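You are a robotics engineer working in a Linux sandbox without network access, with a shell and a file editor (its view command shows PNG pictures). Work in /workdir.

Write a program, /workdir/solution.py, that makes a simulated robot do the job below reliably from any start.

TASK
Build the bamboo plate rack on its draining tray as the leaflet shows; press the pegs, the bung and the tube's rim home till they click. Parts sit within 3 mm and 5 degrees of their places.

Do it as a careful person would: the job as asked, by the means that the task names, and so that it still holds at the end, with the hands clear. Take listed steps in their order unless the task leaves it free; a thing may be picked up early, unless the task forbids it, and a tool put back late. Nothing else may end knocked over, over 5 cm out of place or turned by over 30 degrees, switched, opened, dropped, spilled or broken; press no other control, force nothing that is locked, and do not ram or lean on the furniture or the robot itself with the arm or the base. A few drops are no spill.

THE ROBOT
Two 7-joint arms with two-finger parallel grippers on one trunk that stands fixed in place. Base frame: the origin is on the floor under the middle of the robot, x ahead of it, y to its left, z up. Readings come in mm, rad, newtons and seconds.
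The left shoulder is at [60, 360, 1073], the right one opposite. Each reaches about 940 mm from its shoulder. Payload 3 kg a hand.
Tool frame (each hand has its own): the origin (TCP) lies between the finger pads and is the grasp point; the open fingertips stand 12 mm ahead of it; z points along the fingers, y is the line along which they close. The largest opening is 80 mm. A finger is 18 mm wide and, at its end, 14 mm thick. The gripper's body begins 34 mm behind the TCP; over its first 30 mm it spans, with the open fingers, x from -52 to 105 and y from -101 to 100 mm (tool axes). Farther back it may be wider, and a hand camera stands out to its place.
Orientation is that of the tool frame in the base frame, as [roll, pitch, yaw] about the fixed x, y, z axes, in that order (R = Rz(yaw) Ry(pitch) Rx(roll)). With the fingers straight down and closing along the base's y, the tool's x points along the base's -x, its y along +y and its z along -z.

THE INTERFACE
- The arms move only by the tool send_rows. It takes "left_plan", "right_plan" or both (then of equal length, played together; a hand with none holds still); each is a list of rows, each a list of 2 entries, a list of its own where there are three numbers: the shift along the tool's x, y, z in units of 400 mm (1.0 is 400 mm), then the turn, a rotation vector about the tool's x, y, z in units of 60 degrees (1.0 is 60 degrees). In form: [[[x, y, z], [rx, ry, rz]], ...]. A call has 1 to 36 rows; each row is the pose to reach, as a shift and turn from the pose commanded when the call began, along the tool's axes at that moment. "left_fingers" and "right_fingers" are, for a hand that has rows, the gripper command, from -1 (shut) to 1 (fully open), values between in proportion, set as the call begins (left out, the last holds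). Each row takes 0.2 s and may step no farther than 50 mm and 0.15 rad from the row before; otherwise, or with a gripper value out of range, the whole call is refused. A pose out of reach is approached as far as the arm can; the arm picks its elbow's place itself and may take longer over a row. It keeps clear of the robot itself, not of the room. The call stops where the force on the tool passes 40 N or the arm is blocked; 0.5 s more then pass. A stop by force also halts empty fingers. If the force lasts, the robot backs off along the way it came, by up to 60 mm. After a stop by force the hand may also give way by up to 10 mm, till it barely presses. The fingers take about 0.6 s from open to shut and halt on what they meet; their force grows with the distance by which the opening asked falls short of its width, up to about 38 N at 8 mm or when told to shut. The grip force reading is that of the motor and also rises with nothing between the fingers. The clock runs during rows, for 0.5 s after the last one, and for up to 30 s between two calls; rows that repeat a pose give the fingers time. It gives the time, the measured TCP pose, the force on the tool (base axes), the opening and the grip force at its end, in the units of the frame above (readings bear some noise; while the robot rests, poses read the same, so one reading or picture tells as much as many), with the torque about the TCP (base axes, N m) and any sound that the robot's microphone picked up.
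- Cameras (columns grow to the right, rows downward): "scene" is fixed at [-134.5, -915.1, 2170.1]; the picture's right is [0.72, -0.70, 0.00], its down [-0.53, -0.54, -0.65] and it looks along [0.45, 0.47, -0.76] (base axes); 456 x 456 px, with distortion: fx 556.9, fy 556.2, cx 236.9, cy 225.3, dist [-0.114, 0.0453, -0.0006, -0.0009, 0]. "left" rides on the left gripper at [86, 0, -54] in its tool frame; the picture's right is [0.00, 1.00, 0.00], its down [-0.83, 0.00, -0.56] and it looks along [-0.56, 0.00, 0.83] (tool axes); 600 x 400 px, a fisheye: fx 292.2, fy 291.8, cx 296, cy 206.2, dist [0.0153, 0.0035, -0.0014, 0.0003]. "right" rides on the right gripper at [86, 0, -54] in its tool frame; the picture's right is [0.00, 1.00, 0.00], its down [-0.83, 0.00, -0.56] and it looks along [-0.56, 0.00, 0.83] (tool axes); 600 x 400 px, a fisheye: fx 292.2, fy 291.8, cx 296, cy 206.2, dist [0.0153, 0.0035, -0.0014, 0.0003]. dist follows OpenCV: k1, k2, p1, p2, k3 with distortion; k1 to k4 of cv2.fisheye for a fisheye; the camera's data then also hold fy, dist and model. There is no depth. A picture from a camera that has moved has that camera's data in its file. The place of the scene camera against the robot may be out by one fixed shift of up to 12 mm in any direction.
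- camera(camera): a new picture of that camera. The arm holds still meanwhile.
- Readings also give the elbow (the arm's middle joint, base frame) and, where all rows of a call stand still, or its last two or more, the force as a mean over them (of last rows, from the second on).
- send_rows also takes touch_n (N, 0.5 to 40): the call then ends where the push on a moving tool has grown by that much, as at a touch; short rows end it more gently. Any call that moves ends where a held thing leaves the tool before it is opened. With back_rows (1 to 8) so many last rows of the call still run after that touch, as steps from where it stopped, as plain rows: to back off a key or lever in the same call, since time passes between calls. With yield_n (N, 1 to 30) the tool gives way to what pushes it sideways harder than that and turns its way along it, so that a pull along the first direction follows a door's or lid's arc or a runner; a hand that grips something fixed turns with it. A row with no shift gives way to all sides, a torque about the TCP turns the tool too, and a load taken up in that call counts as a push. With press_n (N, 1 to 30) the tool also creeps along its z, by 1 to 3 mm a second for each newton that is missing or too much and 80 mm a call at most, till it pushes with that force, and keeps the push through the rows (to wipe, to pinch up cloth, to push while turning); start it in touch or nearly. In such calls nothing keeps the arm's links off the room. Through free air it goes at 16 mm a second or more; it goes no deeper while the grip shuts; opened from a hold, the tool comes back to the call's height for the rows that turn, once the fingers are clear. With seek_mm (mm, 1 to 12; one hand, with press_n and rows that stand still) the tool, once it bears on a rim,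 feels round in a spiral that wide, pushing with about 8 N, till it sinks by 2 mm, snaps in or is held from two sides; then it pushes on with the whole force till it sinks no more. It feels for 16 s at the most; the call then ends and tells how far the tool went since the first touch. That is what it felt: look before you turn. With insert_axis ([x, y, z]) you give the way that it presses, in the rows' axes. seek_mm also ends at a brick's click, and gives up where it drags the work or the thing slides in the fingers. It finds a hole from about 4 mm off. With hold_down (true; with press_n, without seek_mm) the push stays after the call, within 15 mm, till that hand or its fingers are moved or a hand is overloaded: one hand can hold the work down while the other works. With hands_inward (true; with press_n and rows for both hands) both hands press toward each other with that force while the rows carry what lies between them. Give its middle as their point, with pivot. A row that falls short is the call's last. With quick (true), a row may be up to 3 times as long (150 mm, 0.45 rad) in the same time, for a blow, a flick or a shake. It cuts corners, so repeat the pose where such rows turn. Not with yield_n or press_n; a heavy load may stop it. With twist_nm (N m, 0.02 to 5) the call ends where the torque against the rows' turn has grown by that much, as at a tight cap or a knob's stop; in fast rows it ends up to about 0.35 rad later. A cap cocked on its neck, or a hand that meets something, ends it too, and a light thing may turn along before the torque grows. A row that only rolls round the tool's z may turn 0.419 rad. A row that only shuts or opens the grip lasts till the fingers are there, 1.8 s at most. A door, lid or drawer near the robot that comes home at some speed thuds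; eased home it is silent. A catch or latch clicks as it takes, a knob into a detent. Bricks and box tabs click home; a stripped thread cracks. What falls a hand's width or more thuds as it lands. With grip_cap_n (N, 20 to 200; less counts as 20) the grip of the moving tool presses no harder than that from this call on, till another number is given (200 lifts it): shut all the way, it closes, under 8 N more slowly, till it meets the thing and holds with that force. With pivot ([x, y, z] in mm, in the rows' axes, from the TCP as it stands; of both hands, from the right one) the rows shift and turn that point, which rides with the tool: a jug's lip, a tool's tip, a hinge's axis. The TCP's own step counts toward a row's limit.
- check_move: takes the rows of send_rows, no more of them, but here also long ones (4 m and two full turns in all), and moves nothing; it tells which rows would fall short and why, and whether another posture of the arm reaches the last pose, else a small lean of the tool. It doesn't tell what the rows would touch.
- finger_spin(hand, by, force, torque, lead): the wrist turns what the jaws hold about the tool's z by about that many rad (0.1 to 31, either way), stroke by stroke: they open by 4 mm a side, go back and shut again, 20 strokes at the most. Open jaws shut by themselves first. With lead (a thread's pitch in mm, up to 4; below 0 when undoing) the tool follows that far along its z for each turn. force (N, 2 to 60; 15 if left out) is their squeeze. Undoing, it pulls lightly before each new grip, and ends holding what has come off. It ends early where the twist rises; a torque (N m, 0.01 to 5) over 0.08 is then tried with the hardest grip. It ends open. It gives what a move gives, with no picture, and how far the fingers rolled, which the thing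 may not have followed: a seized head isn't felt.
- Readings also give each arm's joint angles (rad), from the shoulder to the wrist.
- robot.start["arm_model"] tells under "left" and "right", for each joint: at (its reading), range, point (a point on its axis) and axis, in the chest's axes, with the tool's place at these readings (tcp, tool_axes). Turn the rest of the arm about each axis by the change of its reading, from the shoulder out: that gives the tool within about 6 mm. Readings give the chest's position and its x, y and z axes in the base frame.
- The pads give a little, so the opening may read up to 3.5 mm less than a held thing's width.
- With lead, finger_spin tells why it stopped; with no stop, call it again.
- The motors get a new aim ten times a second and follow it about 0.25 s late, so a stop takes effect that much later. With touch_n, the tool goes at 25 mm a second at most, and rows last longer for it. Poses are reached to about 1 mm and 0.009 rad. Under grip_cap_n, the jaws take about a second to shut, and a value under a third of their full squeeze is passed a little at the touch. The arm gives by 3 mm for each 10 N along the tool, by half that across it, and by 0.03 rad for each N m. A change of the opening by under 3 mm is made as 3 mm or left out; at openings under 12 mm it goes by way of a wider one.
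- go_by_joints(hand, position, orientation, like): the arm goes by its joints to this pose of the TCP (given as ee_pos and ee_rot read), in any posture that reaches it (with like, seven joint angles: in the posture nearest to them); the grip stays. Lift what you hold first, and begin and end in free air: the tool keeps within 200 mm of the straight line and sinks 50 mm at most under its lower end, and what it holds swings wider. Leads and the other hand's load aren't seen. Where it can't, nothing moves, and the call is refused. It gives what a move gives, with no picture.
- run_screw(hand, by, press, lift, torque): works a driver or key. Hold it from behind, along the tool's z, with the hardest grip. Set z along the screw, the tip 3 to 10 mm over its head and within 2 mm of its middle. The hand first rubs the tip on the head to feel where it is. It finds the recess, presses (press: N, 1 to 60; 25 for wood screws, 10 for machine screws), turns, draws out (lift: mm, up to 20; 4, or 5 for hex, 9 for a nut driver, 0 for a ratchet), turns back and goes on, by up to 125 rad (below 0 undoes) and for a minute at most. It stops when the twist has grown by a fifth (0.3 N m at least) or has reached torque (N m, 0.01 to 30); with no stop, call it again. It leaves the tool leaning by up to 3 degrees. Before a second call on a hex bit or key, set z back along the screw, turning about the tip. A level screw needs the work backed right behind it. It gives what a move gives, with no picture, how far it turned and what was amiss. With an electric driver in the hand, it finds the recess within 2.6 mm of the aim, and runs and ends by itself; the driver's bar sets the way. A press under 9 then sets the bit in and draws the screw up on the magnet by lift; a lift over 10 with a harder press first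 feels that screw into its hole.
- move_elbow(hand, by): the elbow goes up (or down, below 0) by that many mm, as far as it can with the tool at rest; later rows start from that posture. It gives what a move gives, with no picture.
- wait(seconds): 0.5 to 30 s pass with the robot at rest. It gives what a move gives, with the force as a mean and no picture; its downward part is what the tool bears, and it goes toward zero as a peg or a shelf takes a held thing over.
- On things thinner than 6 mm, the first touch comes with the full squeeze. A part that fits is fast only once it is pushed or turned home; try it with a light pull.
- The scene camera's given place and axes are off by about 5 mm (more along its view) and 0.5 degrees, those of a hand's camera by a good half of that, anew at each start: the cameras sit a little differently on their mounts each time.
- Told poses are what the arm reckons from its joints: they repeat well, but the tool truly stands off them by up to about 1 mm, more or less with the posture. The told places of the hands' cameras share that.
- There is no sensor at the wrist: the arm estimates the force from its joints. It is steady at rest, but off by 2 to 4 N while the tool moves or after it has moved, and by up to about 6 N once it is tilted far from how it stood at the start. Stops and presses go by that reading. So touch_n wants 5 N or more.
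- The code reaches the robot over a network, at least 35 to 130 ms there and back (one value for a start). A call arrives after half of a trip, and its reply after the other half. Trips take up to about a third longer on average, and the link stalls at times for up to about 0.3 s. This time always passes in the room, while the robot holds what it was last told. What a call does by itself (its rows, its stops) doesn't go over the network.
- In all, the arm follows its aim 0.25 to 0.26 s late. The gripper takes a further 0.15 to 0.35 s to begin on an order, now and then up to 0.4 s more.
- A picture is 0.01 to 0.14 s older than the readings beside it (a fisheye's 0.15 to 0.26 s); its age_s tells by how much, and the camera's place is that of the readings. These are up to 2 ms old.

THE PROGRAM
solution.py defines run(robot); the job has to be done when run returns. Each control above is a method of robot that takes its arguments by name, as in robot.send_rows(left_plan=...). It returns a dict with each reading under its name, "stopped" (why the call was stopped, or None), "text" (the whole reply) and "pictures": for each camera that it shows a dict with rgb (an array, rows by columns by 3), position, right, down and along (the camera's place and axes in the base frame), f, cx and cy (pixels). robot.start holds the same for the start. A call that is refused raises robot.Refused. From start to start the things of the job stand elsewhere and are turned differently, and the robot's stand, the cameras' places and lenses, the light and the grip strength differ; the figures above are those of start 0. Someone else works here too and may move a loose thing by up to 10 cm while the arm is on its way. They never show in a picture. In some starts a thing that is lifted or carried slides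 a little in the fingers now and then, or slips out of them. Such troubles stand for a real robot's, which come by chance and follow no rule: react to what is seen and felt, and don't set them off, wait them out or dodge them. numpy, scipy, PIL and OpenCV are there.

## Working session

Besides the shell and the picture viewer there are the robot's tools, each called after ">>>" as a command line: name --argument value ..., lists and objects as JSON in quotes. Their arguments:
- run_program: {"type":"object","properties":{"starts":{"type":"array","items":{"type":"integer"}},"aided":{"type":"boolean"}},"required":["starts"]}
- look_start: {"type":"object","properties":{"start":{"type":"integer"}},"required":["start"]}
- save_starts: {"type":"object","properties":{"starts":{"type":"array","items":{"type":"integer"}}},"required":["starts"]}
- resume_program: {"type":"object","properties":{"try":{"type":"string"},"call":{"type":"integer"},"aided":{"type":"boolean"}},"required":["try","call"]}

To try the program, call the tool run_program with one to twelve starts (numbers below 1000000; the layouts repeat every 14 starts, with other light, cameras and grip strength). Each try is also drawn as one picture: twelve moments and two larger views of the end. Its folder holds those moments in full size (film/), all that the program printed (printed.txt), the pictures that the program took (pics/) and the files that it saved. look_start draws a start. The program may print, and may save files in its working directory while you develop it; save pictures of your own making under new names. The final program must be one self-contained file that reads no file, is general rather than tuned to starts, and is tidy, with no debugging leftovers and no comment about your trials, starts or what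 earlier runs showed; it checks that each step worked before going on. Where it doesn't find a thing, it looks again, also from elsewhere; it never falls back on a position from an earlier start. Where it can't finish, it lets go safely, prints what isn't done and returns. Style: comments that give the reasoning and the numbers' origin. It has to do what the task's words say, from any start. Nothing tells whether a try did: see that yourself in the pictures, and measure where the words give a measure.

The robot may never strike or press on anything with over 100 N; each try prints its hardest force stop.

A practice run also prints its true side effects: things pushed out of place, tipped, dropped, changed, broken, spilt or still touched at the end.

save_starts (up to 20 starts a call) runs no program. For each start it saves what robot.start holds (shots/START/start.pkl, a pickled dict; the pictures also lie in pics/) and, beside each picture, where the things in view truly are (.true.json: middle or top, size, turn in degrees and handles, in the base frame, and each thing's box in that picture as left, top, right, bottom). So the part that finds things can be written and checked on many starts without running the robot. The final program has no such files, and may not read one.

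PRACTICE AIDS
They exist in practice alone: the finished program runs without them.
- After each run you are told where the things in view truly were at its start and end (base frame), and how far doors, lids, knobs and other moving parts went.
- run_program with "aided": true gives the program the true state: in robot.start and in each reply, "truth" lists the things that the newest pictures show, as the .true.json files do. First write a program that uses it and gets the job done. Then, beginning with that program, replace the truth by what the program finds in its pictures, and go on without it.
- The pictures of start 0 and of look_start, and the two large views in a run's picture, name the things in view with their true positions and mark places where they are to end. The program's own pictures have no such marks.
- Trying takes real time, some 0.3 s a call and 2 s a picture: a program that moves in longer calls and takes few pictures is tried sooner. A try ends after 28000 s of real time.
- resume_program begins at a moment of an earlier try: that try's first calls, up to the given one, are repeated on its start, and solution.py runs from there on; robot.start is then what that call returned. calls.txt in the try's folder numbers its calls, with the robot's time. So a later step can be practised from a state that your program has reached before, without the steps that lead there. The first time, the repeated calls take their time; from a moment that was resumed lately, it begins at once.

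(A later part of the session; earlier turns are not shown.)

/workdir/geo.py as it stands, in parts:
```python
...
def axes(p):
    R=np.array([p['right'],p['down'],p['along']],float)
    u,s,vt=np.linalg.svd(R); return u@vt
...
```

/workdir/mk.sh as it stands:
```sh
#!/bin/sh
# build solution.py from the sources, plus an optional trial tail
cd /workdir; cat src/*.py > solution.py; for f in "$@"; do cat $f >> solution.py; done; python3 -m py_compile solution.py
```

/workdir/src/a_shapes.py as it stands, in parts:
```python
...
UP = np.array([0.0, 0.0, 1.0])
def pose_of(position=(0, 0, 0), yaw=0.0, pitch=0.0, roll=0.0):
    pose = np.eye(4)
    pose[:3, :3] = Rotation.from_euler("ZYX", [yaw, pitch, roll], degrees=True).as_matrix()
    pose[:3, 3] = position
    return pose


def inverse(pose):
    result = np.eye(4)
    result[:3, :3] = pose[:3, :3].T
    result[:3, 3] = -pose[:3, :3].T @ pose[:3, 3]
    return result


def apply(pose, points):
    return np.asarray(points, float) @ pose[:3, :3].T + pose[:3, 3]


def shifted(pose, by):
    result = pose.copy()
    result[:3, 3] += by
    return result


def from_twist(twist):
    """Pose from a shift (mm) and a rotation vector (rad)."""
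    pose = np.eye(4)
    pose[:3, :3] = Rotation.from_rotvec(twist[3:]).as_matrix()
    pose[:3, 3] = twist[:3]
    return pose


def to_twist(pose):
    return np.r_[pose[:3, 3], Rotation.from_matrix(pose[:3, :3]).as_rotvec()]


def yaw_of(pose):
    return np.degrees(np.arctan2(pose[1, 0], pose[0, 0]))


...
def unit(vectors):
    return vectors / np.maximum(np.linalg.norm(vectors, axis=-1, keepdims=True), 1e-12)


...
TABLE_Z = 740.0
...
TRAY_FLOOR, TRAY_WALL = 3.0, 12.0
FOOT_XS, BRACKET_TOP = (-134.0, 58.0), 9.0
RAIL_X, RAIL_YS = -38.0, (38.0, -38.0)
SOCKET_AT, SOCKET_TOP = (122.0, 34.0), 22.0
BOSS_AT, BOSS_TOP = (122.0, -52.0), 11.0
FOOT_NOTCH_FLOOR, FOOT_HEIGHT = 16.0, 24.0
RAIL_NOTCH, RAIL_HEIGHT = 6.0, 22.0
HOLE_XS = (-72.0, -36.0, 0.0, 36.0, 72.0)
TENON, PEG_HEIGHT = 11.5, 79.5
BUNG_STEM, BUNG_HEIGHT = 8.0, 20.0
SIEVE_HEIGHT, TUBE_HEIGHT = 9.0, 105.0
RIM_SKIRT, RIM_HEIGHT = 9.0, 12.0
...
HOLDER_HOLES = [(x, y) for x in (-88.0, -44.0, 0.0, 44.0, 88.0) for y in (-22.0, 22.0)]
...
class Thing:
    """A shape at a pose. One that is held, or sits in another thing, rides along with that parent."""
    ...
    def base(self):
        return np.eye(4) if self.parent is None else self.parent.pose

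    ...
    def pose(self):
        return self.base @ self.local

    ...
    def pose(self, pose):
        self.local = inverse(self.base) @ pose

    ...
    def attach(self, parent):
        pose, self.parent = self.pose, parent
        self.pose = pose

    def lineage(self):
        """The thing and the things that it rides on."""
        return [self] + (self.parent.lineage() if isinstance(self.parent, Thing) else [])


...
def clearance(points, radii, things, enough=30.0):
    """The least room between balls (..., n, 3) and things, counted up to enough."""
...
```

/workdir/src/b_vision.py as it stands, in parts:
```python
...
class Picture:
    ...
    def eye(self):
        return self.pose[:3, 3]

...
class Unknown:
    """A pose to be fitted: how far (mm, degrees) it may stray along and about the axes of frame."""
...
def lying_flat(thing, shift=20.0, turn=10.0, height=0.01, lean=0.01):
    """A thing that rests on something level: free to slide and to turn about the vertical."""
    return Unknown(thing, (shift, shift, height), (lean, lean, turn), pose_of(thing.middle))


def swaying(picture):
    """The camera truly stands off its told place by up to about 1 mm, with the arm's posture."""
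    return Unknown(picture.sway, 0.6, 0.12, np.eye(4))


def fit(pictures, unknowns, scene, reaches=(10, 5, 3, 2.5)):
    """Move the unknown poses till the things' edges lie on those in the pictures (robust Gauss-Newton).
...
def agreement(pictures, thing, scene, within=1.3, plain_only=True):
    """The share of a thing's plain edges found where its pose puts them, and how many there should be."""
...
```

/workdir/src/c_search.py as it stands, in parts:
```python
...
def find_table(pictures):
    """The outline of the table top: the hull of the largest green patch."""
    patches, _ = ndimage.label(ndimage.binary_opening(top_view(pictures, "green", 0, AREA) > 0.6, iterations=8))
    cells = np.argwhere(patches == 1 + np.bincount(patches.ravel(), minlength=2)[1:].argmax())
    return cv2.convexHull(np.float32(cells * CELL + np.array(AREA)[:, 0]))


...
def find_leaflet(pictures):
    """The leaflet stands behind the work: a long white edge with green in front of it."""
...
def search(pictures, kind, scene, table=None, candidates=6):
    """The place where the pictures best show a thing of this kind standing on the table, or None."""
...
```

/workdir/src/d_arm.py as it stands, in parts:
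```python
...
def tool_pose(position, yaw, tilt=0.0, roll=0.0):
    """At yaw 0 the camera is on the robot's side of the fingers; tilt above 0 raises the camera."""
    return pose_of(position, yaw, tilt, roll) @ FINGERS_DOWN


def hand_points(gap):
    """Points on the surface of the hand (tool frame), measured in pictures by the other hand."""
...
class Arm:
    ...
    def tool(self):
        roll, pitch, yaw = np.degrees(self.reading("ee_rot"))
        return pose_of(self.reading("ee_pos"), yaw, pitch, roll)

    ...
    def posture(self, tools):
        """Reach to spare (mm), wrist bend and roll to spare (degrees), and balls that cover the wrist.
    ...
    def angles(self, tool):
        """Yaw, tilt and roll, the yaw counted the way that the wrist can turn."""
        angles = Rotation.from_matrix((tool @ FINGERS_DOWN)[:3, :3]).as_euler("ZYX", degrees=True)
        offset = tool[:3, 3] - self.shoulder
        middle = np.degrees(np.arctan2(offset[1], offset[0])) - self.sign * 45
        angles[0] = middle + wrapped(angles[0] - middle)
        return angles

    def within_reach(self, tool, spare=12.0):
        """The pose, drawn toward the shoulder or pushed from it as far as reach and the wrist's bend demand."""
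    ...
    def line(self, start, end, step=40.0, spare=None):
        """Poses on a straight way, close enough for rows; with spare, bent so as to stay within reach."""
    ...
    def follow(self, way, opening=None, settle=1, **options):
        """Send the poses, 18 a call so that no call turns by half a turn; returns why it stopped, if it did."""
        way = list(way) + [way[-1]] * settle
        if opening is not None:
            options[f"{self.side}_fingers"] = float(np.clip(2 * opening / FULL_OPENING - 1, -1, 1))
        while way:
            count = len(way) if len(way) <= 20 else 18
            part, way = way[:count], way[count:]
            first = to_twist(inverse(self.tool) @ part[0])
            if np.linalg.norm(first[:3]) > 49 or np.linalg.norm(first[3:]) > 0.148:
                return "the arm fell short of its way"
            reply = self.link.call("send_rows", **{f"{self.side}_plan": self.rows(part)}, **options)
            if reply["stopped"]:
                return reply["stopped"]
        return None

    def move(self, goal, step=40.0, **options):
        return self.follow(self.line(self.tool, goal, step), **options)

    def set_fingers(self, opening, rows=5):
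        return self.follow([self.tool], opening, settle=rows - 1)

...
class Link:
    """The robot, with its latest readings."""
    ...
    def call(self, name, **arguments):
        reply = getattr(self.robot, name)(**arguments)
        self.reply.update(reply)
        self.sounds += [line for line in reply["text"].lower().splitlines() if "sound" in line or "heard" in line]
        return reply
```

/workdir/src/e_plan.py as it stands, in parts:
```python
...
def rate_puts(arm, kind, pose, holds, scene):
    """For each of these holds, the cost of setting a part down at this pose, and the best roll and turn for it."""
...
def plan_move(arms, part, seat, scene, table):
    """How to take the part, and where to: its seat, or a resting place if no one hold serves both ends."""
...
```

View /workdir/tmp/a.png

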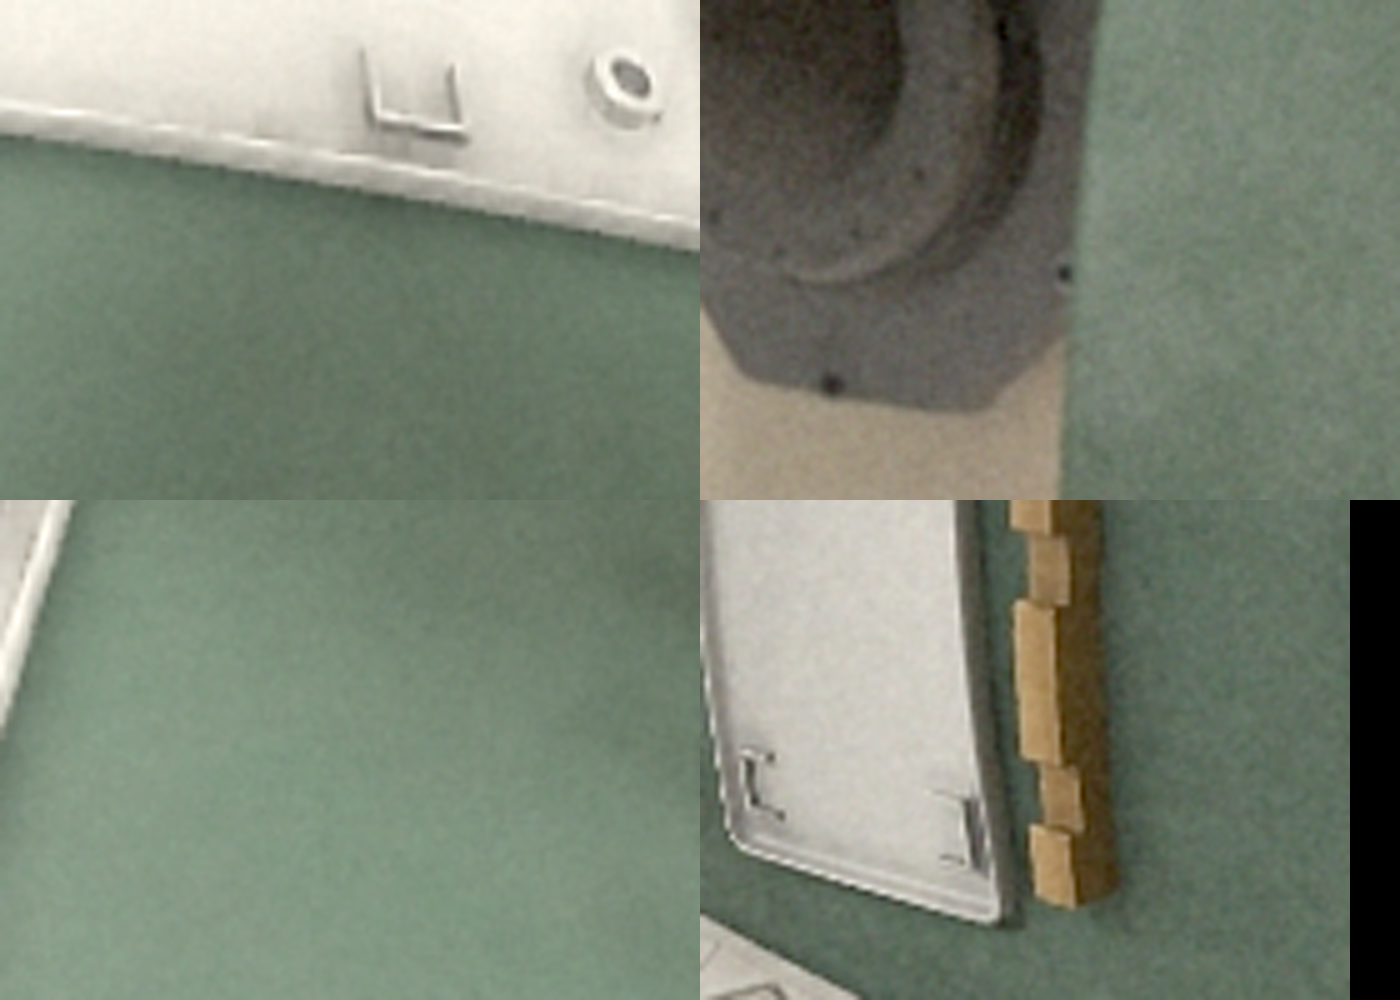

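```bash
cd /workdir && cat > src/f_job.py <<'E'


# ----------------------------------------------------------------------------
# The job.
# ----------------------------------------------------------------------------

COUNTS = {"tube": 1, "holder": 1, "rail": 2, "foot": 2, "bung": 1, "rim": 1, "sieve": 1}
PEG_IN_HOLDER = 3.5  # height of a peg's lower end above the table
PRESSED = ("bung", "peg", "rim")


class Trouble(Exception):
    """A step did not work."""


def raised(pose, by):
    return shifted(pose, by * UP)


def miss_of(pose, goal):
    """Shift (mm) and turn (degrees) from a pose to its goal, in the goal's axes."""
    twist = to_twist(inverse(goal) @ pose)
    return twist[:3], np.degrees(twist[3:])


def note(*words):
    pass


class Job:
    def __init__(self, robot):
        self.link = Link(robot)
        self.arms = [Arm(self.link, side) for side in ("left", "right")]
        self.scene, self.tray, self.table = [], None, None
        self.working = None

    # -- moving about ---------------------------------------------------------

    def held_by(self, arm):
        return [thing for thing in self.scene if thing.parent is arm]

    def room_on(self, arm, way):
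        """The least room that the hand and its load have at each of these poses."""
        held = self.held_by(arm)
        points = np.vstack([hand_points(arm.gap)] + [apply(thing.local, thing.shape.points[::4]) for thing in held])
        way = np.array(way)
        world = points @ way[:, :3, :3].transpose(0, 2, 1) + way[:, None, :3, 3]
        things = [thing for thing in self.scene if thing not in held]
        return np.min([clearance(world, 0, things), clearance(arm.posture(way)[3], 62, things),
                       world[..., 2].min(axis=1) - TABLE_Z], axis=0)

    def travel(self, arm, goal, opening=None, settle=2):
        """Up, across and down. A load is carried as low as is clear, in case it should slip."""
        self.clear_for(arm)
        start = arm.tool
        lowest = max(start[2, 3], goal[2, 3])
        if np.linalg.norm((goal - start)[:2, 3]) > 60 and not self.held_by(arm):
            lowest = max(lowest, TABLE_Z + 150)  # over everything, wherever it may have been moved to
        for height in np.arange(lowest, lowest + 200, 12):
            ends = [raised(tool, height - tool[2, 3]) for tool in (start, goal)]
            ends = [arm.within_reach(tool, 4) if height > TABLE_Z + 140 else tool for tool in ends]
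            if self.room_on(arm, [ends[0]] + arm.line(*ends, step=20, spare=12)).min() > 18:
                break
        way = arm.line(start, ends[0], step=25) + arm.line(*ends, spare=12) + arm.line(ends[1], goal, step=25)
        self.go(arm, way, opening=opening, settle=settle)

    def go(self, arm, way, **options):
        stopped = arm.follow(way, **options)
        shift, turn = miss_of(arm.tool, way[-1])
        if stopped or np.linalg.norm(shift) > 6 or np.linalg.norm(turn) > 3:
            raise Trouble(stopped or "the arm fell short of its way")

    def clear_for(self, arm):
        """One hand works at a time; the other waits beside the table's front corner."""
        if self.working not in (None, arm):
            self.park(self.working)
        self.working = arm

    def park(self, arm):
        self.travel(arm, tool_pose((400, arm.sign * 480, 1080), 0), settle=0)
        self.working = None

    def align(self, arm, goal, point):
        """Small corrections, till the point (tool frame) is within 0.15 mm and the turn within 0.12 degrees."""
        for attempt in range(4):
            shift = apply(arm.tool, point) - apply(goal, point)
            turn = miss_of(arm.tool, goal)[1]
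            note("align", attempt, shift, turn)
            if np.linalg.norm(shift[:2]) < 0.15 and abs(shift[2]) < 0.4 and np.linalg.norm(turn) < 0.12:
                return
            self.go(arm, arm.line(arm.tool, goal, step=4))

    # -- looking --------------------------------------------------------------

    def survey(self):
        """Look at the table from above and at the tray from two sides; find everything and calibrate the cameras."""
        pictures = []
        for arm in self.arms:
            self.park(arm)
        for arm in self.arms:
            for x, y, z, yaw, tilt in ((690, 470, 1030, -180, 34), (720, 260, 1030, -180, 34), (690, 50, 1030, -180, 34),
                                       (640, 100, 950, -90, 10), (690, 80, 950, 0, 5)):
                self.travel(arm, tool_pose((x, arm.sign * y, z), arm.sign * yaw, tilt))
                pictures.append(arm.picture())
        self.tray = search(pictures, "tray", [], candidates=2)
        self.scene = [self.tray]
        self.calibrate(pictures, (10, 6, 4, 3))
        self.table = find_table(pictures)
        self.scene += filter(None, [find_leaflet(pictures)])
        for kind, count in COUNTS.items():
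            for _ in range(count):
                thing = search(pictures, kind, self.scene, self.table)
                self.scene.append(thing)
                if kind == "holder":
                    self.scene += [Thing("peg", thing.pose @ pose_of((*at, PEG_IN_HOLDER)), parent=thing)
                                   for at in HOLDER_HOLES]
        self.calibrate(pictures, (4, 3, 2.5))

    def calibrate(self, pictures, reaches):
        things = [lying_flat(thing) for thing in self.scene if thing.parent is None and thing.kind != "leaflet"]
        mounts = [Unknown(arm.mount, (3, 3, 5), 0.4, np.eye(4)) for arm in self.arms]
        fit(pictures, things + mounts + [swaying(picture) for picture in pictures], self.scene, reaches)

    def confirm(self, picture, thing):
        """Refit a resting thing in a near picture."""
        root = thing.lineage()[-1]
        before = thing.pose
        fit([picture], [lying_flat(root, 10, 5)], self.scene, (12, 6, 3, 2.5))
        share, total = agreement([picture], thing, self.scene, within=2.0)
        note("confirm", thing.kind, miss_of(thing.pose, before), share, total, picture, [root])
        if share < 0.4:
            raise Trouble(f"the {thing.kind} is not where it was")

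    # -- handling -------------------------------------------------------------

    def take(self, part, plan):
        arm, grip = plan.arm, GRIPS[part.kind]
        self.travel(arm, raised(part.pose @ plan.roll @ plan.hold, LOOK_HEIGHT), grip.opening)
        self.confirm(arm.picture(), part)
        grasp = part.pose @ plan.roll @ plan.hold
        self.go(arm, arm.line(arm.tool, raised(grasp, 30), step=10), settle=0)
        self.go(arm, arm.line(arm.tool, grasp, step=5), touch_n=10)
        self.align(arm, grasp, np.zeros(3))
        arm.set_fingers(0, rows=6)
        note("gripped", part.kind, arm.gap, miss_of(arm.tool, grasp))
        if abs(arm.gap - grip.width + 1) > 3.5:
            raise Trouble(f"the {part.kind} is not between the fingers")
        part.pose = part.pose @ plan.roll
        part.attach(arm)
        self.go(arm, arm.line(arm.tool, raised(arm.tool, 18), step=6), settle=0)

    def sight(self, arm, part, seat):
        """Fit the held part and its seat in one picture, so that the camera's errors cancel."""
        picture = arm.picture()
        before = part.pose, seat.pose
        loose = (2.0, 2.0, 2.0) if part.kind in BARS else (2.0, 2.0, 0.3)
        unknowns = [swaying(picture), Unknown(part, loose, (1.0, 1.0, 1.0), pose_of(part.pose[:3, 3]))]
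        unknowns += [lying_flat(thing, *((5, 3) if thing is self.tray else (0.7, 0.4))) for thing in seat.lineage()[1:]]
        fit([picture], unknowns, self.scene, (8, 4, 3, 2.5))
        note("sight", part.kind, miss_of(part.pose, before[0]), miss_of(seat.pose, before[1]),
             agreement([picture], part, self.scene), agreement([picture], self.tray, self.scene), picture, [part, self.tray])

    def put(self, arm, part, seat):
        grip = GRIPS[part.kind]
        scene = [thing for thing in self.scene if thing is not part]
        drop = grip.entry - 3 if part.kind == "sieve" and seat.parent else 0
        cost, roll, turn = (values[0] for values in
                            rate_puts(arm, part.kind, raised(seat.pose, drop), inverse(part.local)[None], scene))
        entry = grip.entry if seat.parent else 0

        def tool_at(height):
            return raised(seat.pose @ roll @ turn, height) @ inverse(part.local)

        def height():
            return (part.pose - seat.pose @ roll)[2, 3]

        self.travel(arm, tool_at(entry + 8))
        if seat.parent:
            self.sight(arm, part, seat)
        self.align(arm, tool_at(entry + 2.5), part.local[:3, 3])
        stopped = arm.follow(arm.line(arm.tool, tool_at(drop - (0 if drop else 2.5)), step=1.0), touch_n=7)
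        note("lowered", part.kind, height(), miss_of(part.pose, seat.pose @ roll @ turn), stopped)
        down = list(-arm.tool[2, :3])
        if seat.parent and height() > entry - 2:
            stopped = arm.follow([arm.tool], settle=3, seek_mm=3, press_n=10, insert_axis=down)
            note("sought", part.kind, height(), miss_of(part.pose, seat.pose @ roll @ turn), stopped)
        if seat.parent and part.kind in PRESSED:
            for force in (15, 22, 30):
                stopped = arm.follow([arm.tool], settle=7, press_n=force, insert_axis=down)
                note("pressed", part.kind, force, height(), stopped, self.link.sounds)
                if self.link.sounds:
                    break
            self.link.sounds.clear()
        arm.set_fingers(grip.opening)
        part.attach(seat.parent)
        part.pose = seat.pose @ turn
        self.go(arm, arm.line(arm.tool, raised(arm.tool, LOOK_HEIGHT), step=8), settle=2)
        picture = arm.picture()
        fit([picture], [swaying(picture), lying_flat(self.tray, 3, 2), lying_flat(part, 1.5, 1, 1.5, 1.5)], self.scene, (6, 3, 2.5))
        note("placed", part.kind, miss_of(part.pose, seat.pose @ turn), agreement([picture], part, self.scene), picture, [part, self.tray])
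        flat = inverse(seat.pose) @ part.pose
        part.pose = seat.pose @ pose_of((*flat[:2, 3], 0), yaw_of(flat))

    def install(self, kind, base, local):
        seat = Thing(kind, base.pose @ local, parent=base)
        aim = Thing(kind, raised(seat.pose, GRIPS[kind].entry - 3), parent=base) if kind == "sieve" else seat
        for _ in range(3):
            parts = [thing for thing in self.scene if thing.kind == kind and thing.lineage()[-1] is not self.tray]
            plans = [(*plan_move(self.arms, part, aim, self.scene, self.table), part) for part in parts]
            plan, goal, part = min(plans, key=lambda entry: entry[0].cost)
            note("plan", kind, plan.arm.side, plan.cost, plan.arm.angles(part.pose @ plan.roll @ plan.hold), plan.hold[:3, 3], goal is aim)
            if not np.isfinite(plan.cost):
                raise Trouble(f"the {kind} is out of reach")
            self.take(part, plan)
            self.put(plan.arm, part, seat if goal is aim else goal)
            if goal is aim:
                return part

    def build(self):
        tray = self.tray
        self.install("bung", tray, pose_of((*BOSS_AT, BOSS_TOP - BUNG_STEM)))
        for x in FOOT_XS:
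            self.install("foot", tray, pose_of((x, 0, TRAY_FLOOR), 90))
        height = TRAY_FLOOR + FOOT_NOTCH_FLOOR - RAIL_NOTCH
        rails = [self.install("rail", tray, pose_of((RAIL_X, y, height))) for y in RAIL_YS]
        for rail in rails:
            holes = [pose_of((x, 0, RAIL_HEIGHT - TENON)) for x in HOLE_XS]
            for hole in sorted(holes, key=lambda hole: -np.linalg.norm((rail.pose @ hole)[:3, 3] - self.arms[1].shoulder)):
                self.install("peg", rail, hole)
        self.install("sieve", tray, pose_of((*SOCKET_AT, TRAY_FLOOR)))
        tube = self.install("tube", tray, pose_of((*SOCKET_AT, TRAY_FLOOR + SIEVE_HEIGHT)))
        self.install("rim", tube, inverse(tube.local) @ pose_of((*SOCKET_AT, TRAY_FLOOR + SIEVE_HEIGHT + TUBE_HEIGHT - RIM_SKIRT)))


def run(robot):
    job = Job(robot)
    try:
        job.survey()
        job.build()
        job.park(job.working)
    except Trouble as trouble:
        print("Not finished:", trouble)
E
cat > tmp/log.py <<'E'


# ---- development logging (not part of the final program) ----
import pickle, traceback
np.set_printoptions(precision=2, suppress=True, linewidth=200, legacy='1.25')
_log = open("log.txt", "w"); _shots = []; _job = []
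def _fmt(w):
    if isinstance(w, (tuple, list)): return "(" + " ".join(_fmt(x) for x in w) + ")"
    if isinstance(w, (float, np.floating)): return "%.2f" % w
    if isinstance(w, Thing): return w.kind
    if isinstance(w, Picture): return "pic%d" % w.number
    return str(w)
def _state():
    job = _job[0]
    return [(t.kind, t.pose, job.scene.index(t.parent) if t.parent in job.scene else (t.parent.side if isinstance(t.parent, Arm) else None)) for t in job.scene]
def note(*words):
    print(" ".join(_fmt(w) for w in words), file=_log, flush=True)
    for w in words:
        if isinstance(w, Picture):
            _shots.append(dict(what=words[0], kind=_fmt(words[1]), number=w.number, tool=w.tool, gap=w.gap_, mount=w.mount.local.copy(), sway=w.sway.local.copy(), scene=_state()))
_call, _count = Link.call, [0]
def _logged(self, name, **a):
    try: r = _call(self, name, **a)
    except Exception as e:
        print("   REFUSED", name, e, file=_log, flush=True); raise
    _count[0] += 1
    if name != "camera":
        side = "left" if "left_plan" in a else "right"
        extra = {k: v for k, v in a.items() if "plan" not in k and k != "insert_axis"}
        keys = ("time", "_ee_", "_ft_", "_finger_gap", "_grasp_force", "_joint", "_elbow", "chest")
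        text = " | ".join(l for l in r["text"].splitlines() if not any(k in l.split(":")[0] for k in keys))
        print("   #%d t%.1f %s %s n%d %s p%s F%s gap%.1f %s" % (_count[0], r["time"], name[:4], side[0], len(a.get(side + "_plan", [])), extra or "",
              np.round(r[side + "_ee_pos"], 1), np.round(r[side + "_ft_force"], 1), r[side + "_finger_gap"], text), file=_log, flush=True)
    return r
Link.call = _logged
_picture = Arm.picture
def _numbered(self):
    p = _picture(self); p.number = _count[0]; p.gap_ = self.gap; return p
Arm.picture = _numbered
_init = Job.__init__
def _keep(self, robot):
    _init(self, robot); _job.append(self)
Job.__init__ = _keep
_run = run
def run(robot):
    try: _run(robot)
    except Exception:
        traceback.print_exc(file=_log); print("CRASH", traceback.format_exc()[-300:])
    finally:
        _log.flush(); pickle.dump(_shots, open("shots.pkl", "wb"))
E
./mk.sh tmp/log.py
```

```text
(no output)
```

>>> run_program --starts '[0]'

```text
start 0: the program ran to its end; ended at 101 s after 46 calls; force stops 0; side effects: none; picture: runs/009_start0/film.png
truly, at the start (base frame, mm): draining tray middle [781.0, -101.0, 751.0], turned -109.0 degrees; rack foot middle [652.0, 159.0, 752.0], turned -179.0 degrees; rack rail middle [743.0, 415.0, 751.0], turned 12.0 degrees; rack foot middle [771.0, 211.0, 752.0], turned 169.0 degrees; rack rail middle [684.0, 320.0, 751.0], turned -165.0 degrees; drain sieve middle [923.0, -425.0, 744.0], turned 175.0 degrees; chopstick tube middle [851.0, -526.0, 792.0], turned 49.0 degrees; rack peg middle [651.0, -349.0, 784.0], turned -82.0 degrees; rack peg middle [694.0, -343.0, 784.0], turned -82.0 degrees; rack peg middle [738.0, -336.0, 784.0], turned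 -82.0 degrees; rack peg middle [781.0, -330.0, 784.0], turned -82.0 degrees; rack peg middle [825.0, -323.0, 784.0], turned -82.0 degrees; rack peg middle [657.0, -393.0, 784.0], turned -82.0 degrees; rack peg middle [701.0, -386.0, 784.0], turned -82.0 degrees; rack peg middle [744.0, -380.0, 784.0], turned -82.0 degrees; rack peg middle [788.0, -373.0, 784.0], turned -82.0 degrees
truly, at the end (base frame, mm): draining tray middle [782.0, -100.0, 751.0], turned -109.0 degrees; rack foot middle [652.0, 159.0, 752.0], turned -179.0 degrees; rack rail middle [743.0, 415.0, 751.0], turned 12.0 degrees; rack foot middle [771.0, 211.0, 752.0], turned 169.0 degrees; rack rail middle [684.0, 320.0, 751.0], turned -165.0 degrees; drain sieve middle [923.0, -425.0, 744.0], turned 175.0 degrees; chopstick tube middle [851.0, -526.0, 792.0], turned 49.0 degrees; rack peg middle [651.0, -349.0, 784.0], turned -82.0 degrees; rack peg middle [694.0, -343.0, 784.0], turned -82.0 degrees; rack peg middle [738.0, -336.0, 784.0], turned -82.0 degrees; rack peg middle [781.0, -330.0, 784.0], turned -82.0 degrees; rack peg middle [825.0, -323.0, 784.0], turned -82.0 degrees; rack peg middle [657.0, -393.0, 784.0], turned -82.0 degrees; rack peg middle [701.0, -386.0, 784.0], turned -82.0 degrees; rack peg middle [744.0, -380.0, 784.0], turned -82.0 degrees; rack peg middle [788.0, -373.0, 784.0], turned -82.0 degrees
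Not finished: the arm fell short of its way
```

```bash
cd /workdir && ls runs/009_start0 && tail -n +12 runs/009_start0/log.txt | cut -c1-330
```

```text
calls.txt
film
film.png
log.txt
pics
printed.txt
shots.pkl
solution.py
   #18 t40.4 send r n10  p[ 719.3 -259.  1030. ] F[-1.3  0.3  0.3] gap80.0 left_mean force: [0.97, 0.16, -0.15] | right_mean force: [-1.68, 0.87, 0.46] | right joints allow a turn about the tool's z of: [5.76, -1.047]
   #20 t43.0 send r n10  p[ 689.3  -50.  1030.1] F[0.6 0.8 0.1] gap80.0 left_mean force: [1.46, -1.11, 0.72] | right_mean force: [0.15, 1.15, 0.1] | right joints allow a turn about the tool's z of: [5.236, -1.571]
   #22 t47.6 send r n20  p[ 640.3 -100.4  949.6] F[0.4 1.4 1.7] gap80.0 left_mean force: [0.69, 0.25, -1.23] | right_mean force: [0.4, 0.89, 1.07] | right joints allow a turn about the tool's z of: [3.665, -2.618]
   #24 t51.7 send r n17  p[689.8 -79.3 950.6] F[-1.4 -0.9  0.8] gap80.0 left_mean force: [1.44, 0.43, -0.38] | right_mean force: [-1.45, -0.8, 0.6] | right joints allow a turn about the tool's z of: [2.094, -4.189]
plan bung right 0.00 [0.01 0.   0.  ] [ 0.   0.  21.5] True
   #26 t71.1 send r n13 {'right_fingers': -0.050000000000000044} p[ 594.8 -163.4  805.5] F[0.2 0.1 2.4] gap37.8 left_mean force: [0.04, 0.28, 0.37] | right_mean force: [0.25, 0.29, 1.81] | right joints allow a turn about the tool's z of: [2.443, -4.712]
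confirm bung ([ 0.67 -1.47  0.  ] [-0. -0. -0.]) 1.00 41.14 pic27 (bung)
   #28 t72.2 send r n2  p[ 595.6 -165.5  791.8] F[0.2 0.4 0.6] gap37.8 right joints allow a turn about the tool's z of: [2.443, -4.712]
   #29 t74.3 send r n8 {'touch_n': 10} p[ 594.5 -164.8  761.5] F[-0.6  2.2  1.5] gap37.8 right joints allow a turn about the tool's z of: [2.443, -4.712]
align 0 [-0.53  0.14  0.  ] [0.21 0.   0.04]
   #30 t75.3 send r n2  p[ 594.5 -164.8  761.6] F[-0.6  2.1  1.5] gap37.8 right joints allow a turn about the tool's z of: [2.443, -4.712]
align 1 [-0.53  0.14  0.1 ] [0.21 0.   0.04]
   #31 t76.2 send r n2  p[ 595.8 -165.1  761.3] F[0.  1.3 0.9] gap37.8 right joints allow a turn about the tool's z of: [2.443, -4.712]
align 2 [ 0.77 -0.16 -0.2 ] [-0.49  0.   -0.03]
   #32 t77.2 send r n2  p[ 595.2 -164.5  761.4] F[0.2 0.6 0.7] gap37.8 right joints allow a turn about the tool's z of: [2.443, -4.712]
align 3 [ 0.17  0.44 -0.1 ] [ 0.21 -0.   -0.01]
   #33 t78.1 send r n2  p[ 594.4 -165.4  761.4] F[0.4 0.5 0.8] gap37.8 right joints allow a turn about the tool's z of: [2.443, -4.712]
   #34 t80.3 send r n6 {'right_fingers': -1.0} p[ 594.4 -165.4  761.4] F[0.3 0.5 0.8] gap19.6 left_mean force: [0.81, 1.15, 0.49] | right_mean force: [0.38, 0.5, 0.85] | right joints allow a turn about the tool's z of: [2.443, -4.712]
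gripped bung 19.60 ([ 0.63 -0.46  0.1 ] [ 0.21 -0.   -0.01])
   #35 t81.5 send r n3  p[ 594.7 -165.8  779.6] F[-0.1  0.  -0.4] gap19.6 right joints allow a turn about the tool's z of: [2.443, -4.712]
   #36 t84.2 send r n11  p[ 692.1 -199.8  780.2] F[ 0.   1.7 -0.4] gap20.5 left_mean force: [-0.63, 0.61, -0.66] | right_mean force: [0.07, 1.78, -0.56] | right joints allow a turn about the tool's z of: [1.571, -5.236]
sight bung ([ 2.26 -1.4   0.05] [ 0.04 -0.19  0.  ]) ([1.25 1.65 0.  ] [ 0.   -0.    0.07]) (0.97 27.78) (0.93 119.68) pic37 (bung tray)
align 0 [-0.51 -0.24  5.33] [-0.57 -0.07 -0.15]
   #38 t85.5 send r n3  p[ 692.6 -199.1  774.9] F[ 1.8  1.1 -0.4] gap20.6 right joints allow a turn about the tool's z of: [1.571, -5.236]
align 1 [-0.16  0.33  0.03] [-0.05 -0.07 -0.15]
   #39 t86.5 send r n2  p[ 693.4 -199.2  775.3] F[1.4 1.2 0. ] gap20.6 right joints allow a turn about the tool's z of: [1.571, -5.236]
align 2 [0.44 0.2  0.43] [0.35 0.21 0.2 ]
   #40 t87.5 send r n2  p[ 692.7 -200.1  774.3] F[0.9 1.6 0.8] gap20.6 right joints allow a turn about the tool's z of: [1.571, -5.236]
align 3 [-0.26 -0.7  -0.57] [0.35 0.21 0.2 ]
   #41 t88.4 send r n2  p[ 693.1 -199.3  775.4] F[-0.5  0.5  0.5] gap20.6 right joints allow a turn about the tool's z of: [1.571, -5.236]
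   #42 t91.9 send r n15 {'touch_n': 7} p[ 693.1 -199.4  766.6] F[-0.1  0.9 -0.6] gap20.6 right joints allow a turn about the tool's z of: [1.571, -5.236] | stopped in row 15 (right hand): the force on the tool changed by as much as was asked; the commanded pose now lies on the row's line, as far along as the tool got
lowered bung 2.22 ([0.09 0.32 2.22] [ 0.22  0.21 -0.26]) stopped in row 15 (right hand): the force on the tool changed by as much as was asked; the commanded pose now lies on the row's line, as far along as the tool got
   #43 t94.1 send r n8 {'press_n': 15} p[ 694.6 -199.3  766.3] F[-3.6 -0.7 14.7] gap20.6 left_mean force: [0.06, 0.55, -0.61] | right_mean force: [-4.34, -0.37, 13.94] | right joints allow a turn about the tool's z of: [1.571, -5.236]
pressed bung 15 1.92 None ()
   #44 t96.2 send r n8 {'press_n': 22} p[ 694.4 -199.6  764.9] F[-7.2  0.2 21.7] gap20.5 left_mean force: [-0.06, 0.52, -0.53] | right_mean force: [-6.81, -0.61, 20.89] | right joints allow a turn about the tool's z of: [1.571, -5.236] | heard: snap
pressed bung 22 0.52 None (heard: snap)
   #45 t98.8 send r n5 {'right_fingers': -0.050000000000000044} p[ 694.2 -199.8  764.9] F[-0.1  1.2 -0.7] gap37.5 left_mean force: [-0.48, -0.49, -0.74] | right_mean force: [-0.22, 1.09, -0.56] | right joints allow a turn about the tool's z of: [1.571, -5.236]
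   #46 t101.0 send r n8  p[ 692.9 -199.7  798.8] F[ 0.   0.5 -1.3] gap37.5 left_mean force: [-0.52, -0.54, -0.57] | right_mean force: [0.03, 0.31, -1.02] | right joints allow a turn about the tool's z of: [1.571, -5.236]
```

```bash
cd /workdir && tail -n 6 runs/009_start0/calls.txt | cut -c1-700
cat > tmp/exp1.py <<'E'

def run(robot):
    link=Link(robot); a=Arm(link,'right')
    f=open('out.txt','w')
    def P(*w): print(*w,file=f,flush=True)
    P(robot.start['text'])
    r=robot.send_rows(right_plan=[[[0,0,0],[0,0,0]]]*3,right_fingers=-0.05); link.reply.update(r); P(r['text'])
    r=robot.send_rows(right_plan=[[[0,0,-k*7.5/400],[0,0,0]] for k in (1,2,3,4,5,6,6,6)]); link.reply.update(r); P(r['text'])
    r=robot.wait(seconds=1); link.reply.update(r); P(r['text'])
    np.set_printoptions(precision=4,suppress=True,linewidth=200)
    for axis in (0,1,2):
      for sign in (1,-1):
        for k in range(10):
            v=[0,0,0]; v[axis]=sign*0.25/400*(1 if axis<2 else -1)
            r=robot.send_rows(right_plan=[[v,[0,0,0]]]*2); P(axis,sign,np.array(r['right_ee_pos']),np.array(r['right_ee_rot']),np.array(r['right_joint angles']))
E
./mk.sh tmp/exp1.py
```

```text
41 88.4 s send_rows
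42 91.9 s send_rows
43 94.1 s send_rows
44 96.2 s send_rows
45 98.8 s send_rows
46 101.0 s send_rows
```

>>> resume_program --try "009_start0" --call 44

```text
start 0: the program ran to its end; ended at 160 s after 63 calls; force stops 0; side effects: none; picture: runs/010_start0/film.png
truly, at the start (base frame, mm): draining tray middle [781.0, -101.0, 751.0], turned -109.0 degrees; rack foot middle [652.0, 159.0, 752.0], turned -179.0 degrees; rack rail middle [743.0, 415.0, 751.0], turned 12.0 degrees; rack foot middle [771.0, 211.0, 752.0], turned 169.0 degrees; rack rail middle [684.0, 320.0, 751.0], turned -165.0 degrees; drain sieve middle [923.0, -425.0, 744.0], turned 175.0 degrees; chopstick tube middle [851.0, -526.0, 792.0], turned 49.0 degrees; rack peg middle [651.0, -349.0, 784.0], turned -82.0 degrees; rack peg middle [694.0, -343.0, 784.0], turned -82.0 degrees; rack peg middle [738.0, -336.0, 784.0], turned -82.0 degrees; rack peg middle [781.0, -330.0, 784.0], turned -82.0 degrees; rack peg middle [825.0, -323.0, 784.0], turned -82.0 degrees; rack peg middle [657.0, -393.0, 784.0], turned -82.0 degrees; rack peg middle [701.0, -386.0, 784.0], turned -82.0 degrees; rack peg middle [744.0, -380.0, 784.0], turned -82.0 degrees; rack peg middle [788.0, -373.0, 784.0], turned -82.0 degrees
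truly, at the end (base frame, mm): draining tray middle [782.0, -100.0, 751.0], turned -109.0 degrees; rack foot middle [652.0, 159.0, 752.0], turned -179.0 degrees; rack rail middle [743.0, 415.0, 751.0], turned 12.0 degrees; rack foot middle [771.0, 211.0, 752.0], turned 169.0 degrees; rack rail middle [684.0, 320.0, 751.0], turned -165.0 degrees; drain sieve middle [923.0, -425.0, 744.0], turned 175.0 degrees; chopstick tube middle [851.0, -526.0, 792.0], turned 49.0 degrees; rack peg middle [651.0, -349.0, 784.0], turned -82.0 degrees; rack peg middle [694.0, -343.0, 784.0], turned -82.0 degrees; rack peg middle [738.0, -336.0, 784.0], turned -82.0 degrees; rack peg middle [781.0, -330.0, 784.0], turned -82.0 degrees; rack peg middle [825.0, -323.0, 784.0], turned -82.0 degrees; rack peg middle [657.0, -393.0, 784.0], turned -82.0 degrees; rack peg middle [701.0, -386.0, 784.0], turned -82.0 degrees; rack peg middle [744.0, -380.0, 784.0], turned -82.0 degrees; rack peg middle [788.0, -373.0, 784.0], turned -82.0 degrees
```

```bash
cd /workdir && grep -v '^left\|^chest' runs/010_start0/out.txt | cut -c1-200
```

```text
time: 96.2
right_ee_pos: [694.3, -199.5, 765.1]
right_ee_rot: [3.14, -0.005, 2.287]
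right_ft_force: [-7.2, 0.2, 21.7]
right_mean force: [-6.81, -0.61, 20.89]
right_ft_torque: [0.01, 0.17, -0.05]
right_finger_gap: 20.5
right_grasp_force: 37.8
right_joint angles: [0.728, 0.88, -0.524, 1.724, 0.639, 0.714, 0.721]
right_elbow: [303.0, -198.1, 1219.1]
right joints allow a turn about the tool's z of: [1.571, -5.236]
heard: snap
time: 98.6
right_ee_pos: [694.1, -199.7, 765.1]
right_ee_rot: [3.142, -0.007, 2.286]
right_ft_force: [-0.1, 1.2, -0.6]
right_mean force: [-0.24, 1.08, -0.54]
right_ft_torque: [0.16, 0.06, -0.08]
right_finger_gap: 37.5
right_grasp_force: 0.1
right_joint angles: [0.728, 0.878, -0.522, 1.726, 0.635, 0.716, 0.723]
right_elbow: [303.1, -199.1, 1220.0]
right joints allow a turn about the tool's z of: [1.571, -5.236]
time: 100.8
right_ee_pos: [693.6, -200.2, 798.5]
right_ee_rot: [3.142, -0.007, 2.286]
right_ft_force: [0.1, -0.4, 0.0]
right_mean force: [0.19, -0.41, 0.13]
right_ft_torque: [0.26, 0.05, -0.02]
right_finger_gap: 37.5
right_grasp_force: 0.1
right_joint angles: [0.75, 0.808, -0.553, 1.758, 0.599, 0.754, 0.74]
right_elbow: [291.9, -202.8, 1241.1]
right joints allow a turn about the tool's z of: [1.571, -5.236]
time: 102.3
right_ee_pos: [693.6, -200.2, 798.5]
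right_ee_rot: [3.142, -0.007, 2.286]
right_ft_force: [0.2, -0.4, 0.0]
right_mean force: [0.18, -0.46, 0.03]
right_ft_torque: [0.26, 0.06, -0.02]
right_finger_gap: 37.5
right_grasp_force: 0.0
right_joint angles: [0.75, 0.808, -0.553, 1.758, 0.599, 0.754, 0.74]
right_elbow: [291.9, -202.8, 1241.1]
0 1 [ 693.6 -200.1  798.6] [ 3.142 -0.007  2.286] [ 0.75   0.808 -0.553  1.758  0.599  0.754  0.74 ]
0 1 [ 692.9 -199.4  798.6] [ 3.142 -0.007  2.286] [ 0.752  0.806 -0.553  1.759  0.599  0.752  0.742]
0 1 [ 692.9 -199.5  798.6] [ 3.142 -0.007  2.286] [ 0.752  0.806 -0.553  1.759  0.599  0.752  0.742]
0 1 [ 692.9 -199.5  798.6] [ 3.142 -0.007  2.286] [ 0.752  0.806 -0.553  1.759  0.599  0.752  0.742]
0 1 [ 692.9 -199.5  798.6] [ 3.142 -0.007  2.286] [ 0.752  0.806 -0.553  1.759  0.599  0.752  0.742]
0 1 [ 692.9 -199.5  798.6] [ 3.142 -0.007  2.286] [ 0.752  0.806 -0.553  1.759  0.599  0.752  0.742]
0 1 [ 692.  -198.8  798.8] [ 3.142 -0.007  2.286] [ 0.754  0.806 -0.553  1.761  0.599  0.75   0.742]
0 1 [ 692.  -198.9  798.7] [ 3.142 -0.007  2.286] [ 0.754  0.806 -0.553  1.761  0.599  0.752  0.742]
0 1 [ 692.  -198.9  798.7] [ 3.142 -0.007  2.286] [ 0.754  0.806 -0.553  1.761  0.599  0.752  0.742]
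0 1 [ 692.  -198.9  798.7] [ 3.142 -0.007  2.286] [ 0.754  0.806 -0.553  1.761  0.599  0.752  0.742]
0 -1 [ 692.  -198.9  798.7] [ 3.142 -0.007  2.286] [ 0.754  0.806 -0.553  1.761  0.599  0.752  0.742]
0 -1 [ 692.  -198.9  798.7] [ 3.142 -0.007  2.286] [ 0.754  0.806 -0.553  1.761  0.599  0.75   0.742]
0 -1 [ 692.  -198.9  798.7] [ 3.142 -0.007  2.286] [ 0.754  0.806 -0.553  1.761  0.599  0.75   0.742]
0 -1 [ 692.  -198.9  798.7] [ 3.142 -0.007  2.286] [ 0.754  0.806 -0.553  1.761  0.599  0.75   0.742]
0 -1 [ 692.8 -199.4  798.6] [ 3.142 -0.007  2.286] [ 0.752  0.806 -0.553  1.759  0.599  0.752  0.742]
0 -1 [ 692.8 -199.4  798.6] [ 3.142 -0.007  2.286] [ 0.752  0.806 -0.553  1.759  0.599  0.752  0.742]
0 -1 [ 692.8 -199.4  798.6] [ 3.142 -0.007  2.286] [ 0.752  0.806 -0.553  1.759  0.599  0.752  0.742]
0 -1 [ 692.8 -199.4  798.6] [ 3.142 -0.007  2.286] [ 0.752  0.806 -0.553  1.759  0.599  0.752  0.742]
0 -1 [ 692.8 -199.4  798.6] [ 3.142 -0.007  2.286] [ 0.752  0.806 -0.553  1.759  0.599  0.752  0.742]
0 -1 [ 693.4 -200.1  798.5] [ 3.142 -0.007  2.286] [ 0.75   0.808 -0.553  1.756  0.599  0.754  0.74 ]
1 1 [ 693.4 -200.1  798.5] [ 3.142 -0.007  2.286] [ 0.75   0.808 -0.553  1.756  0.599  0.754  0.74 ]
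1 1 [ 693.4 -200.1  798.5] [ 3.142 -0.007  2.286] [ 0.75   0.808 -0.553  1.756  0.599  0.754  0.74 ]
1 1 [ 694.2 -199.5  798.4] [ 3.142 -0.007  2.286] [ 0.75   0.81  -0.553  1.752  0.597  0.756  0.742]
1 1 [ 694.2 -199.5  798.5] [ 3.142 -0.007  2.286] [ 0.75   0.81  -0.553  1.752  0.597  0.756  0.742]
1 1 [ 694.2 -199.4  798.5] [ 3.142 -0.007  2.286] [ 0.75   0.81  -0.553  1.752  0.597  0.756  0.742]
1 1 [ 694.2 -199.4  798.5] [ 3.142 -0.007  2.286] [ 0.75   0.81  -0.553  1.752  0.597  0.756  0.742]
1 1 [ 694.2 -199.5  798.5] [ 3.142 -0.007  2.286] [ 0.75   0.81  -0.553  1.752  0.597  0.756  0.742]
1 1 [ 695.  -198.8  798.5] [ 3.142 -0.007  2.286] [ 0.749  0.812 -0.552  1.749  0.597  0.757  0.744]
1 1 [ 695.  -198.7  798.6] [ 3.142 -0.007  2.286] [ 0.75   0.812 -0.552  1.749  0.597  0.757  0.744]
1 1 [ 695.  -198.8  798.6] [ 3.142 -0.007  2.286] [ 0.75   0.812 -0.552  1.749  0.597  0.757  0.744]
1 -1 [ 695.  -198.7  798.6] [ 3.142 -0.007  2.286] [ 0.75   0.812 -0.552  1.749  0.597  0.757  0.744]
1 -1 [ 695.  -198.8  798.6] [ 3.142 -0.007  2.286] [ 0.75   0.812 -0.552  1.749  0.597  0.757  0.744]
1 -1 [ 695.  -198.7  798.6] [ 3.142 -0.007  2.286] [ 0.75   0.812 -0.552  1.749  0.597  0.757  0.744]
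1 -1 [ 694.  -199.6  798.6] [ 3.142 -0.007  2.286] [ 0.75   0.81  -0.552  1.752  0.597  0.756  0.742]
1 -1 [ 694.  -199.6  798.5] [ 3.142 -0.007  2.286] [ 0.75   0.81  -0.552  1.752  0.597  0.756  0.742]
1 -1 [ 694.  -199.6  798.5] [ 3.142 -0.007  2.286] [ 0.75   0.81  -0.552  1.752  0.597  0.756  0.742]
1 -1 [ 694.  -199.6  798.5] [ 3.142 -0.007  2.286] [ 0.75   0.81  -0.552  1.752  0.597  0.756  0.742]
1 -1 [ 694.  -199.6  798.5] [ 3.142 -0.007  2.286] [ 0.75   0.81  -0.552  1.752  0.597  0.756  0.742]
1 -1 [ 693.8 -200.3  798.8] [ 3.142 -0.007  2.286] [ 0.75   0.808 -0.553  1.758  0.599  0.754  0.74 ]
1 -1 [ 693.7 -200.3  798.6] [ 3.142 -0.007  2.286] [ 0.75   0.808 -0.553  1.758  0.597  0.754  0.74 ]
2 1 [ 693.7 -200.3  798.6] [ 3.142 -0.007  2.286] [ 0.75   0.808 -0.553  1.758  0.597  0.754  0.74 ]
2 1 [ 693.7 -200.3  798.6] [ 3.142 -0.007  2.286] [ 0.75   0.808 -0.553  1.758  0.597  0.754  0.742]
2 1 [ 693.7 -200.3  798.6] [ 3.142 -0.007  2.286] [ 0.75   0.808 -0.553  1.758  0.597  0.754  0.74 ]
2 1 [ 693.6 -200.2  799.7] [ 3.142 -0.007  2.286] [ 0.75   0.806 -0.553  1.758  0.597  0.754  0.742]
2 1 [ 693.6 -200.2  799.6] [ 3.142 -0.007  2.286] [ 0.75   0.806 -0.553  1.758  0.597  0.754  0.742]
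2 1 [ 693.6 -200.2  799.6] [ 3.142 -0.007  2.286] [ 0.75   0.806 -0.553  1.758  0.597  0.754  0.742]
2 1 [ 693.6 -200.2  799.6] [ 3.142 -0.007  2.286] [ 0.75   0.806 -0.553  1.758  0.597  0.754  0.742]
2 1 [ 693.6 -200.3  799.6] [ 3.142 -0.007  2.286] [ 0.75   0.806 -0.553  1.758  0.597  0.754  0.742]
2 1 [ 693.4 -200.   800.5] [ 3.142 -0.007  2.286] [ 0.752  0.805 -0.555  1.758  0.595  0.756  0.742]
2 1 [ 693.4 -200.   800.4] [ 3.142 -0.007  2.286] [ 0.752  0.805 -0.555  1.758  0.595  0.756  0.742]
2 -1 [ 693.4 -200.   800.4] [ 3.142 -0.007  2.286] [ 0.752  0.805 -0.555  1.758  0.595  0.756  0.742]
2 -1 [ 693.4 -200.   800.4] [ 3.142 -0.007  2.286] [ 0.752  0.805 -0.555  1.758  0.595  0.756  0.742]
2 -1 [ 693.4 -200.   800.4] [ 3.142 -0.007  2.286] [ 0.752  0.805 -0.555  1.758  0.595  0.756  0.742]
2 -1 [ 693.5 -200.4  799.6] [ 3.142 -0.007  2.286] [ 0.75   0.806 -0.553  1.758  0.597  0.754  0.742]
2 -1 [ 693.5 -200.3  799.7] [ 3.142 -0.007  2.286] [ 0.75   0.806 -0.553  1.758  0.597  0.754  0.742]
2 -1 [ 693.5 -200.3  799.7] [ 3.142 -0.007  2.286] [ 0.75   0.806 -0.553  1.758  0.597  0.754  0.742]
2 -1 [ 693.5 -200.3  799.7] [ 3.142 -0.007  2.286] [ 0.75   0.806 -0.553  1.758  0.597  0.754  0.742]
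2 -1 [ 693.5 -200.3  799.7] [ 3.142 -0.007  2.286] [ 0.75   0.806 -0.553  1.758  0.597  0.754  0.742]
2 -1 [ 693.8 -200.2  798.5] [ 3.142 -0.007  2.286] [ 0.749  0.808 -0.552  1.756  0.597  0.754  0.742]
2 -1 [ 693.8 -200.1  798.6] [ 3.142 -0.007  2.286] [ 0.75   0.808 -0.552  1.758  0.597  0.754  0.742]
```

```bash
cd /workdir && cat > tmp/exp1.py <<'E'

def run(robot):
    link=Link(robot); a=Arm(link,'right')
    f=open('out.txt','w')
    def P(*w): print(*w,file=f,flush=True)
    np.set_printoptions(precision=2,suppress=True,linewidth=200)
    a.set_fingers(40); a.move(raised(a.tool,60)); a.move(tool_pose((760,-100,850),170,27)); 
    cmd=a.tool; rng=np.random.default_rng(0)
    def step(tw,n=1):
        nonlocal cmd
        rows=[[list(tw[:3]/400*k/n),list(tw[3:]/(np.pi/3)*k/n)] for k in list(range(1,n+1))+[n]]
        link.call('send_rows',right_plan=rows); cmd=cmd@from_twist(tw)
        e=miss_of(a.tool,cmd); return np.r_[e[0],e[1]]
    for d,r in ((3,1.3),(6,2.5),(1.5,0.7),(3,0),(0,1.3)):
        P('step',d,r)
        for k in range(5):
            tw=np.r_[unit(rng.normal(size=3))*d,unit(rng.normal(size=3))*np.radians(r)]
            P(step(tw),step(-tw))
    P('descent')
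    dn=-a.tool[2,:3]
    for k in range(4):
        P(step(np.r_[dn*8,0,0,0],8),step(np.r_[-dn*8,0,0,0],4))
E
./mk.sh tmp/exp1.py
```

```text
(no output)
```

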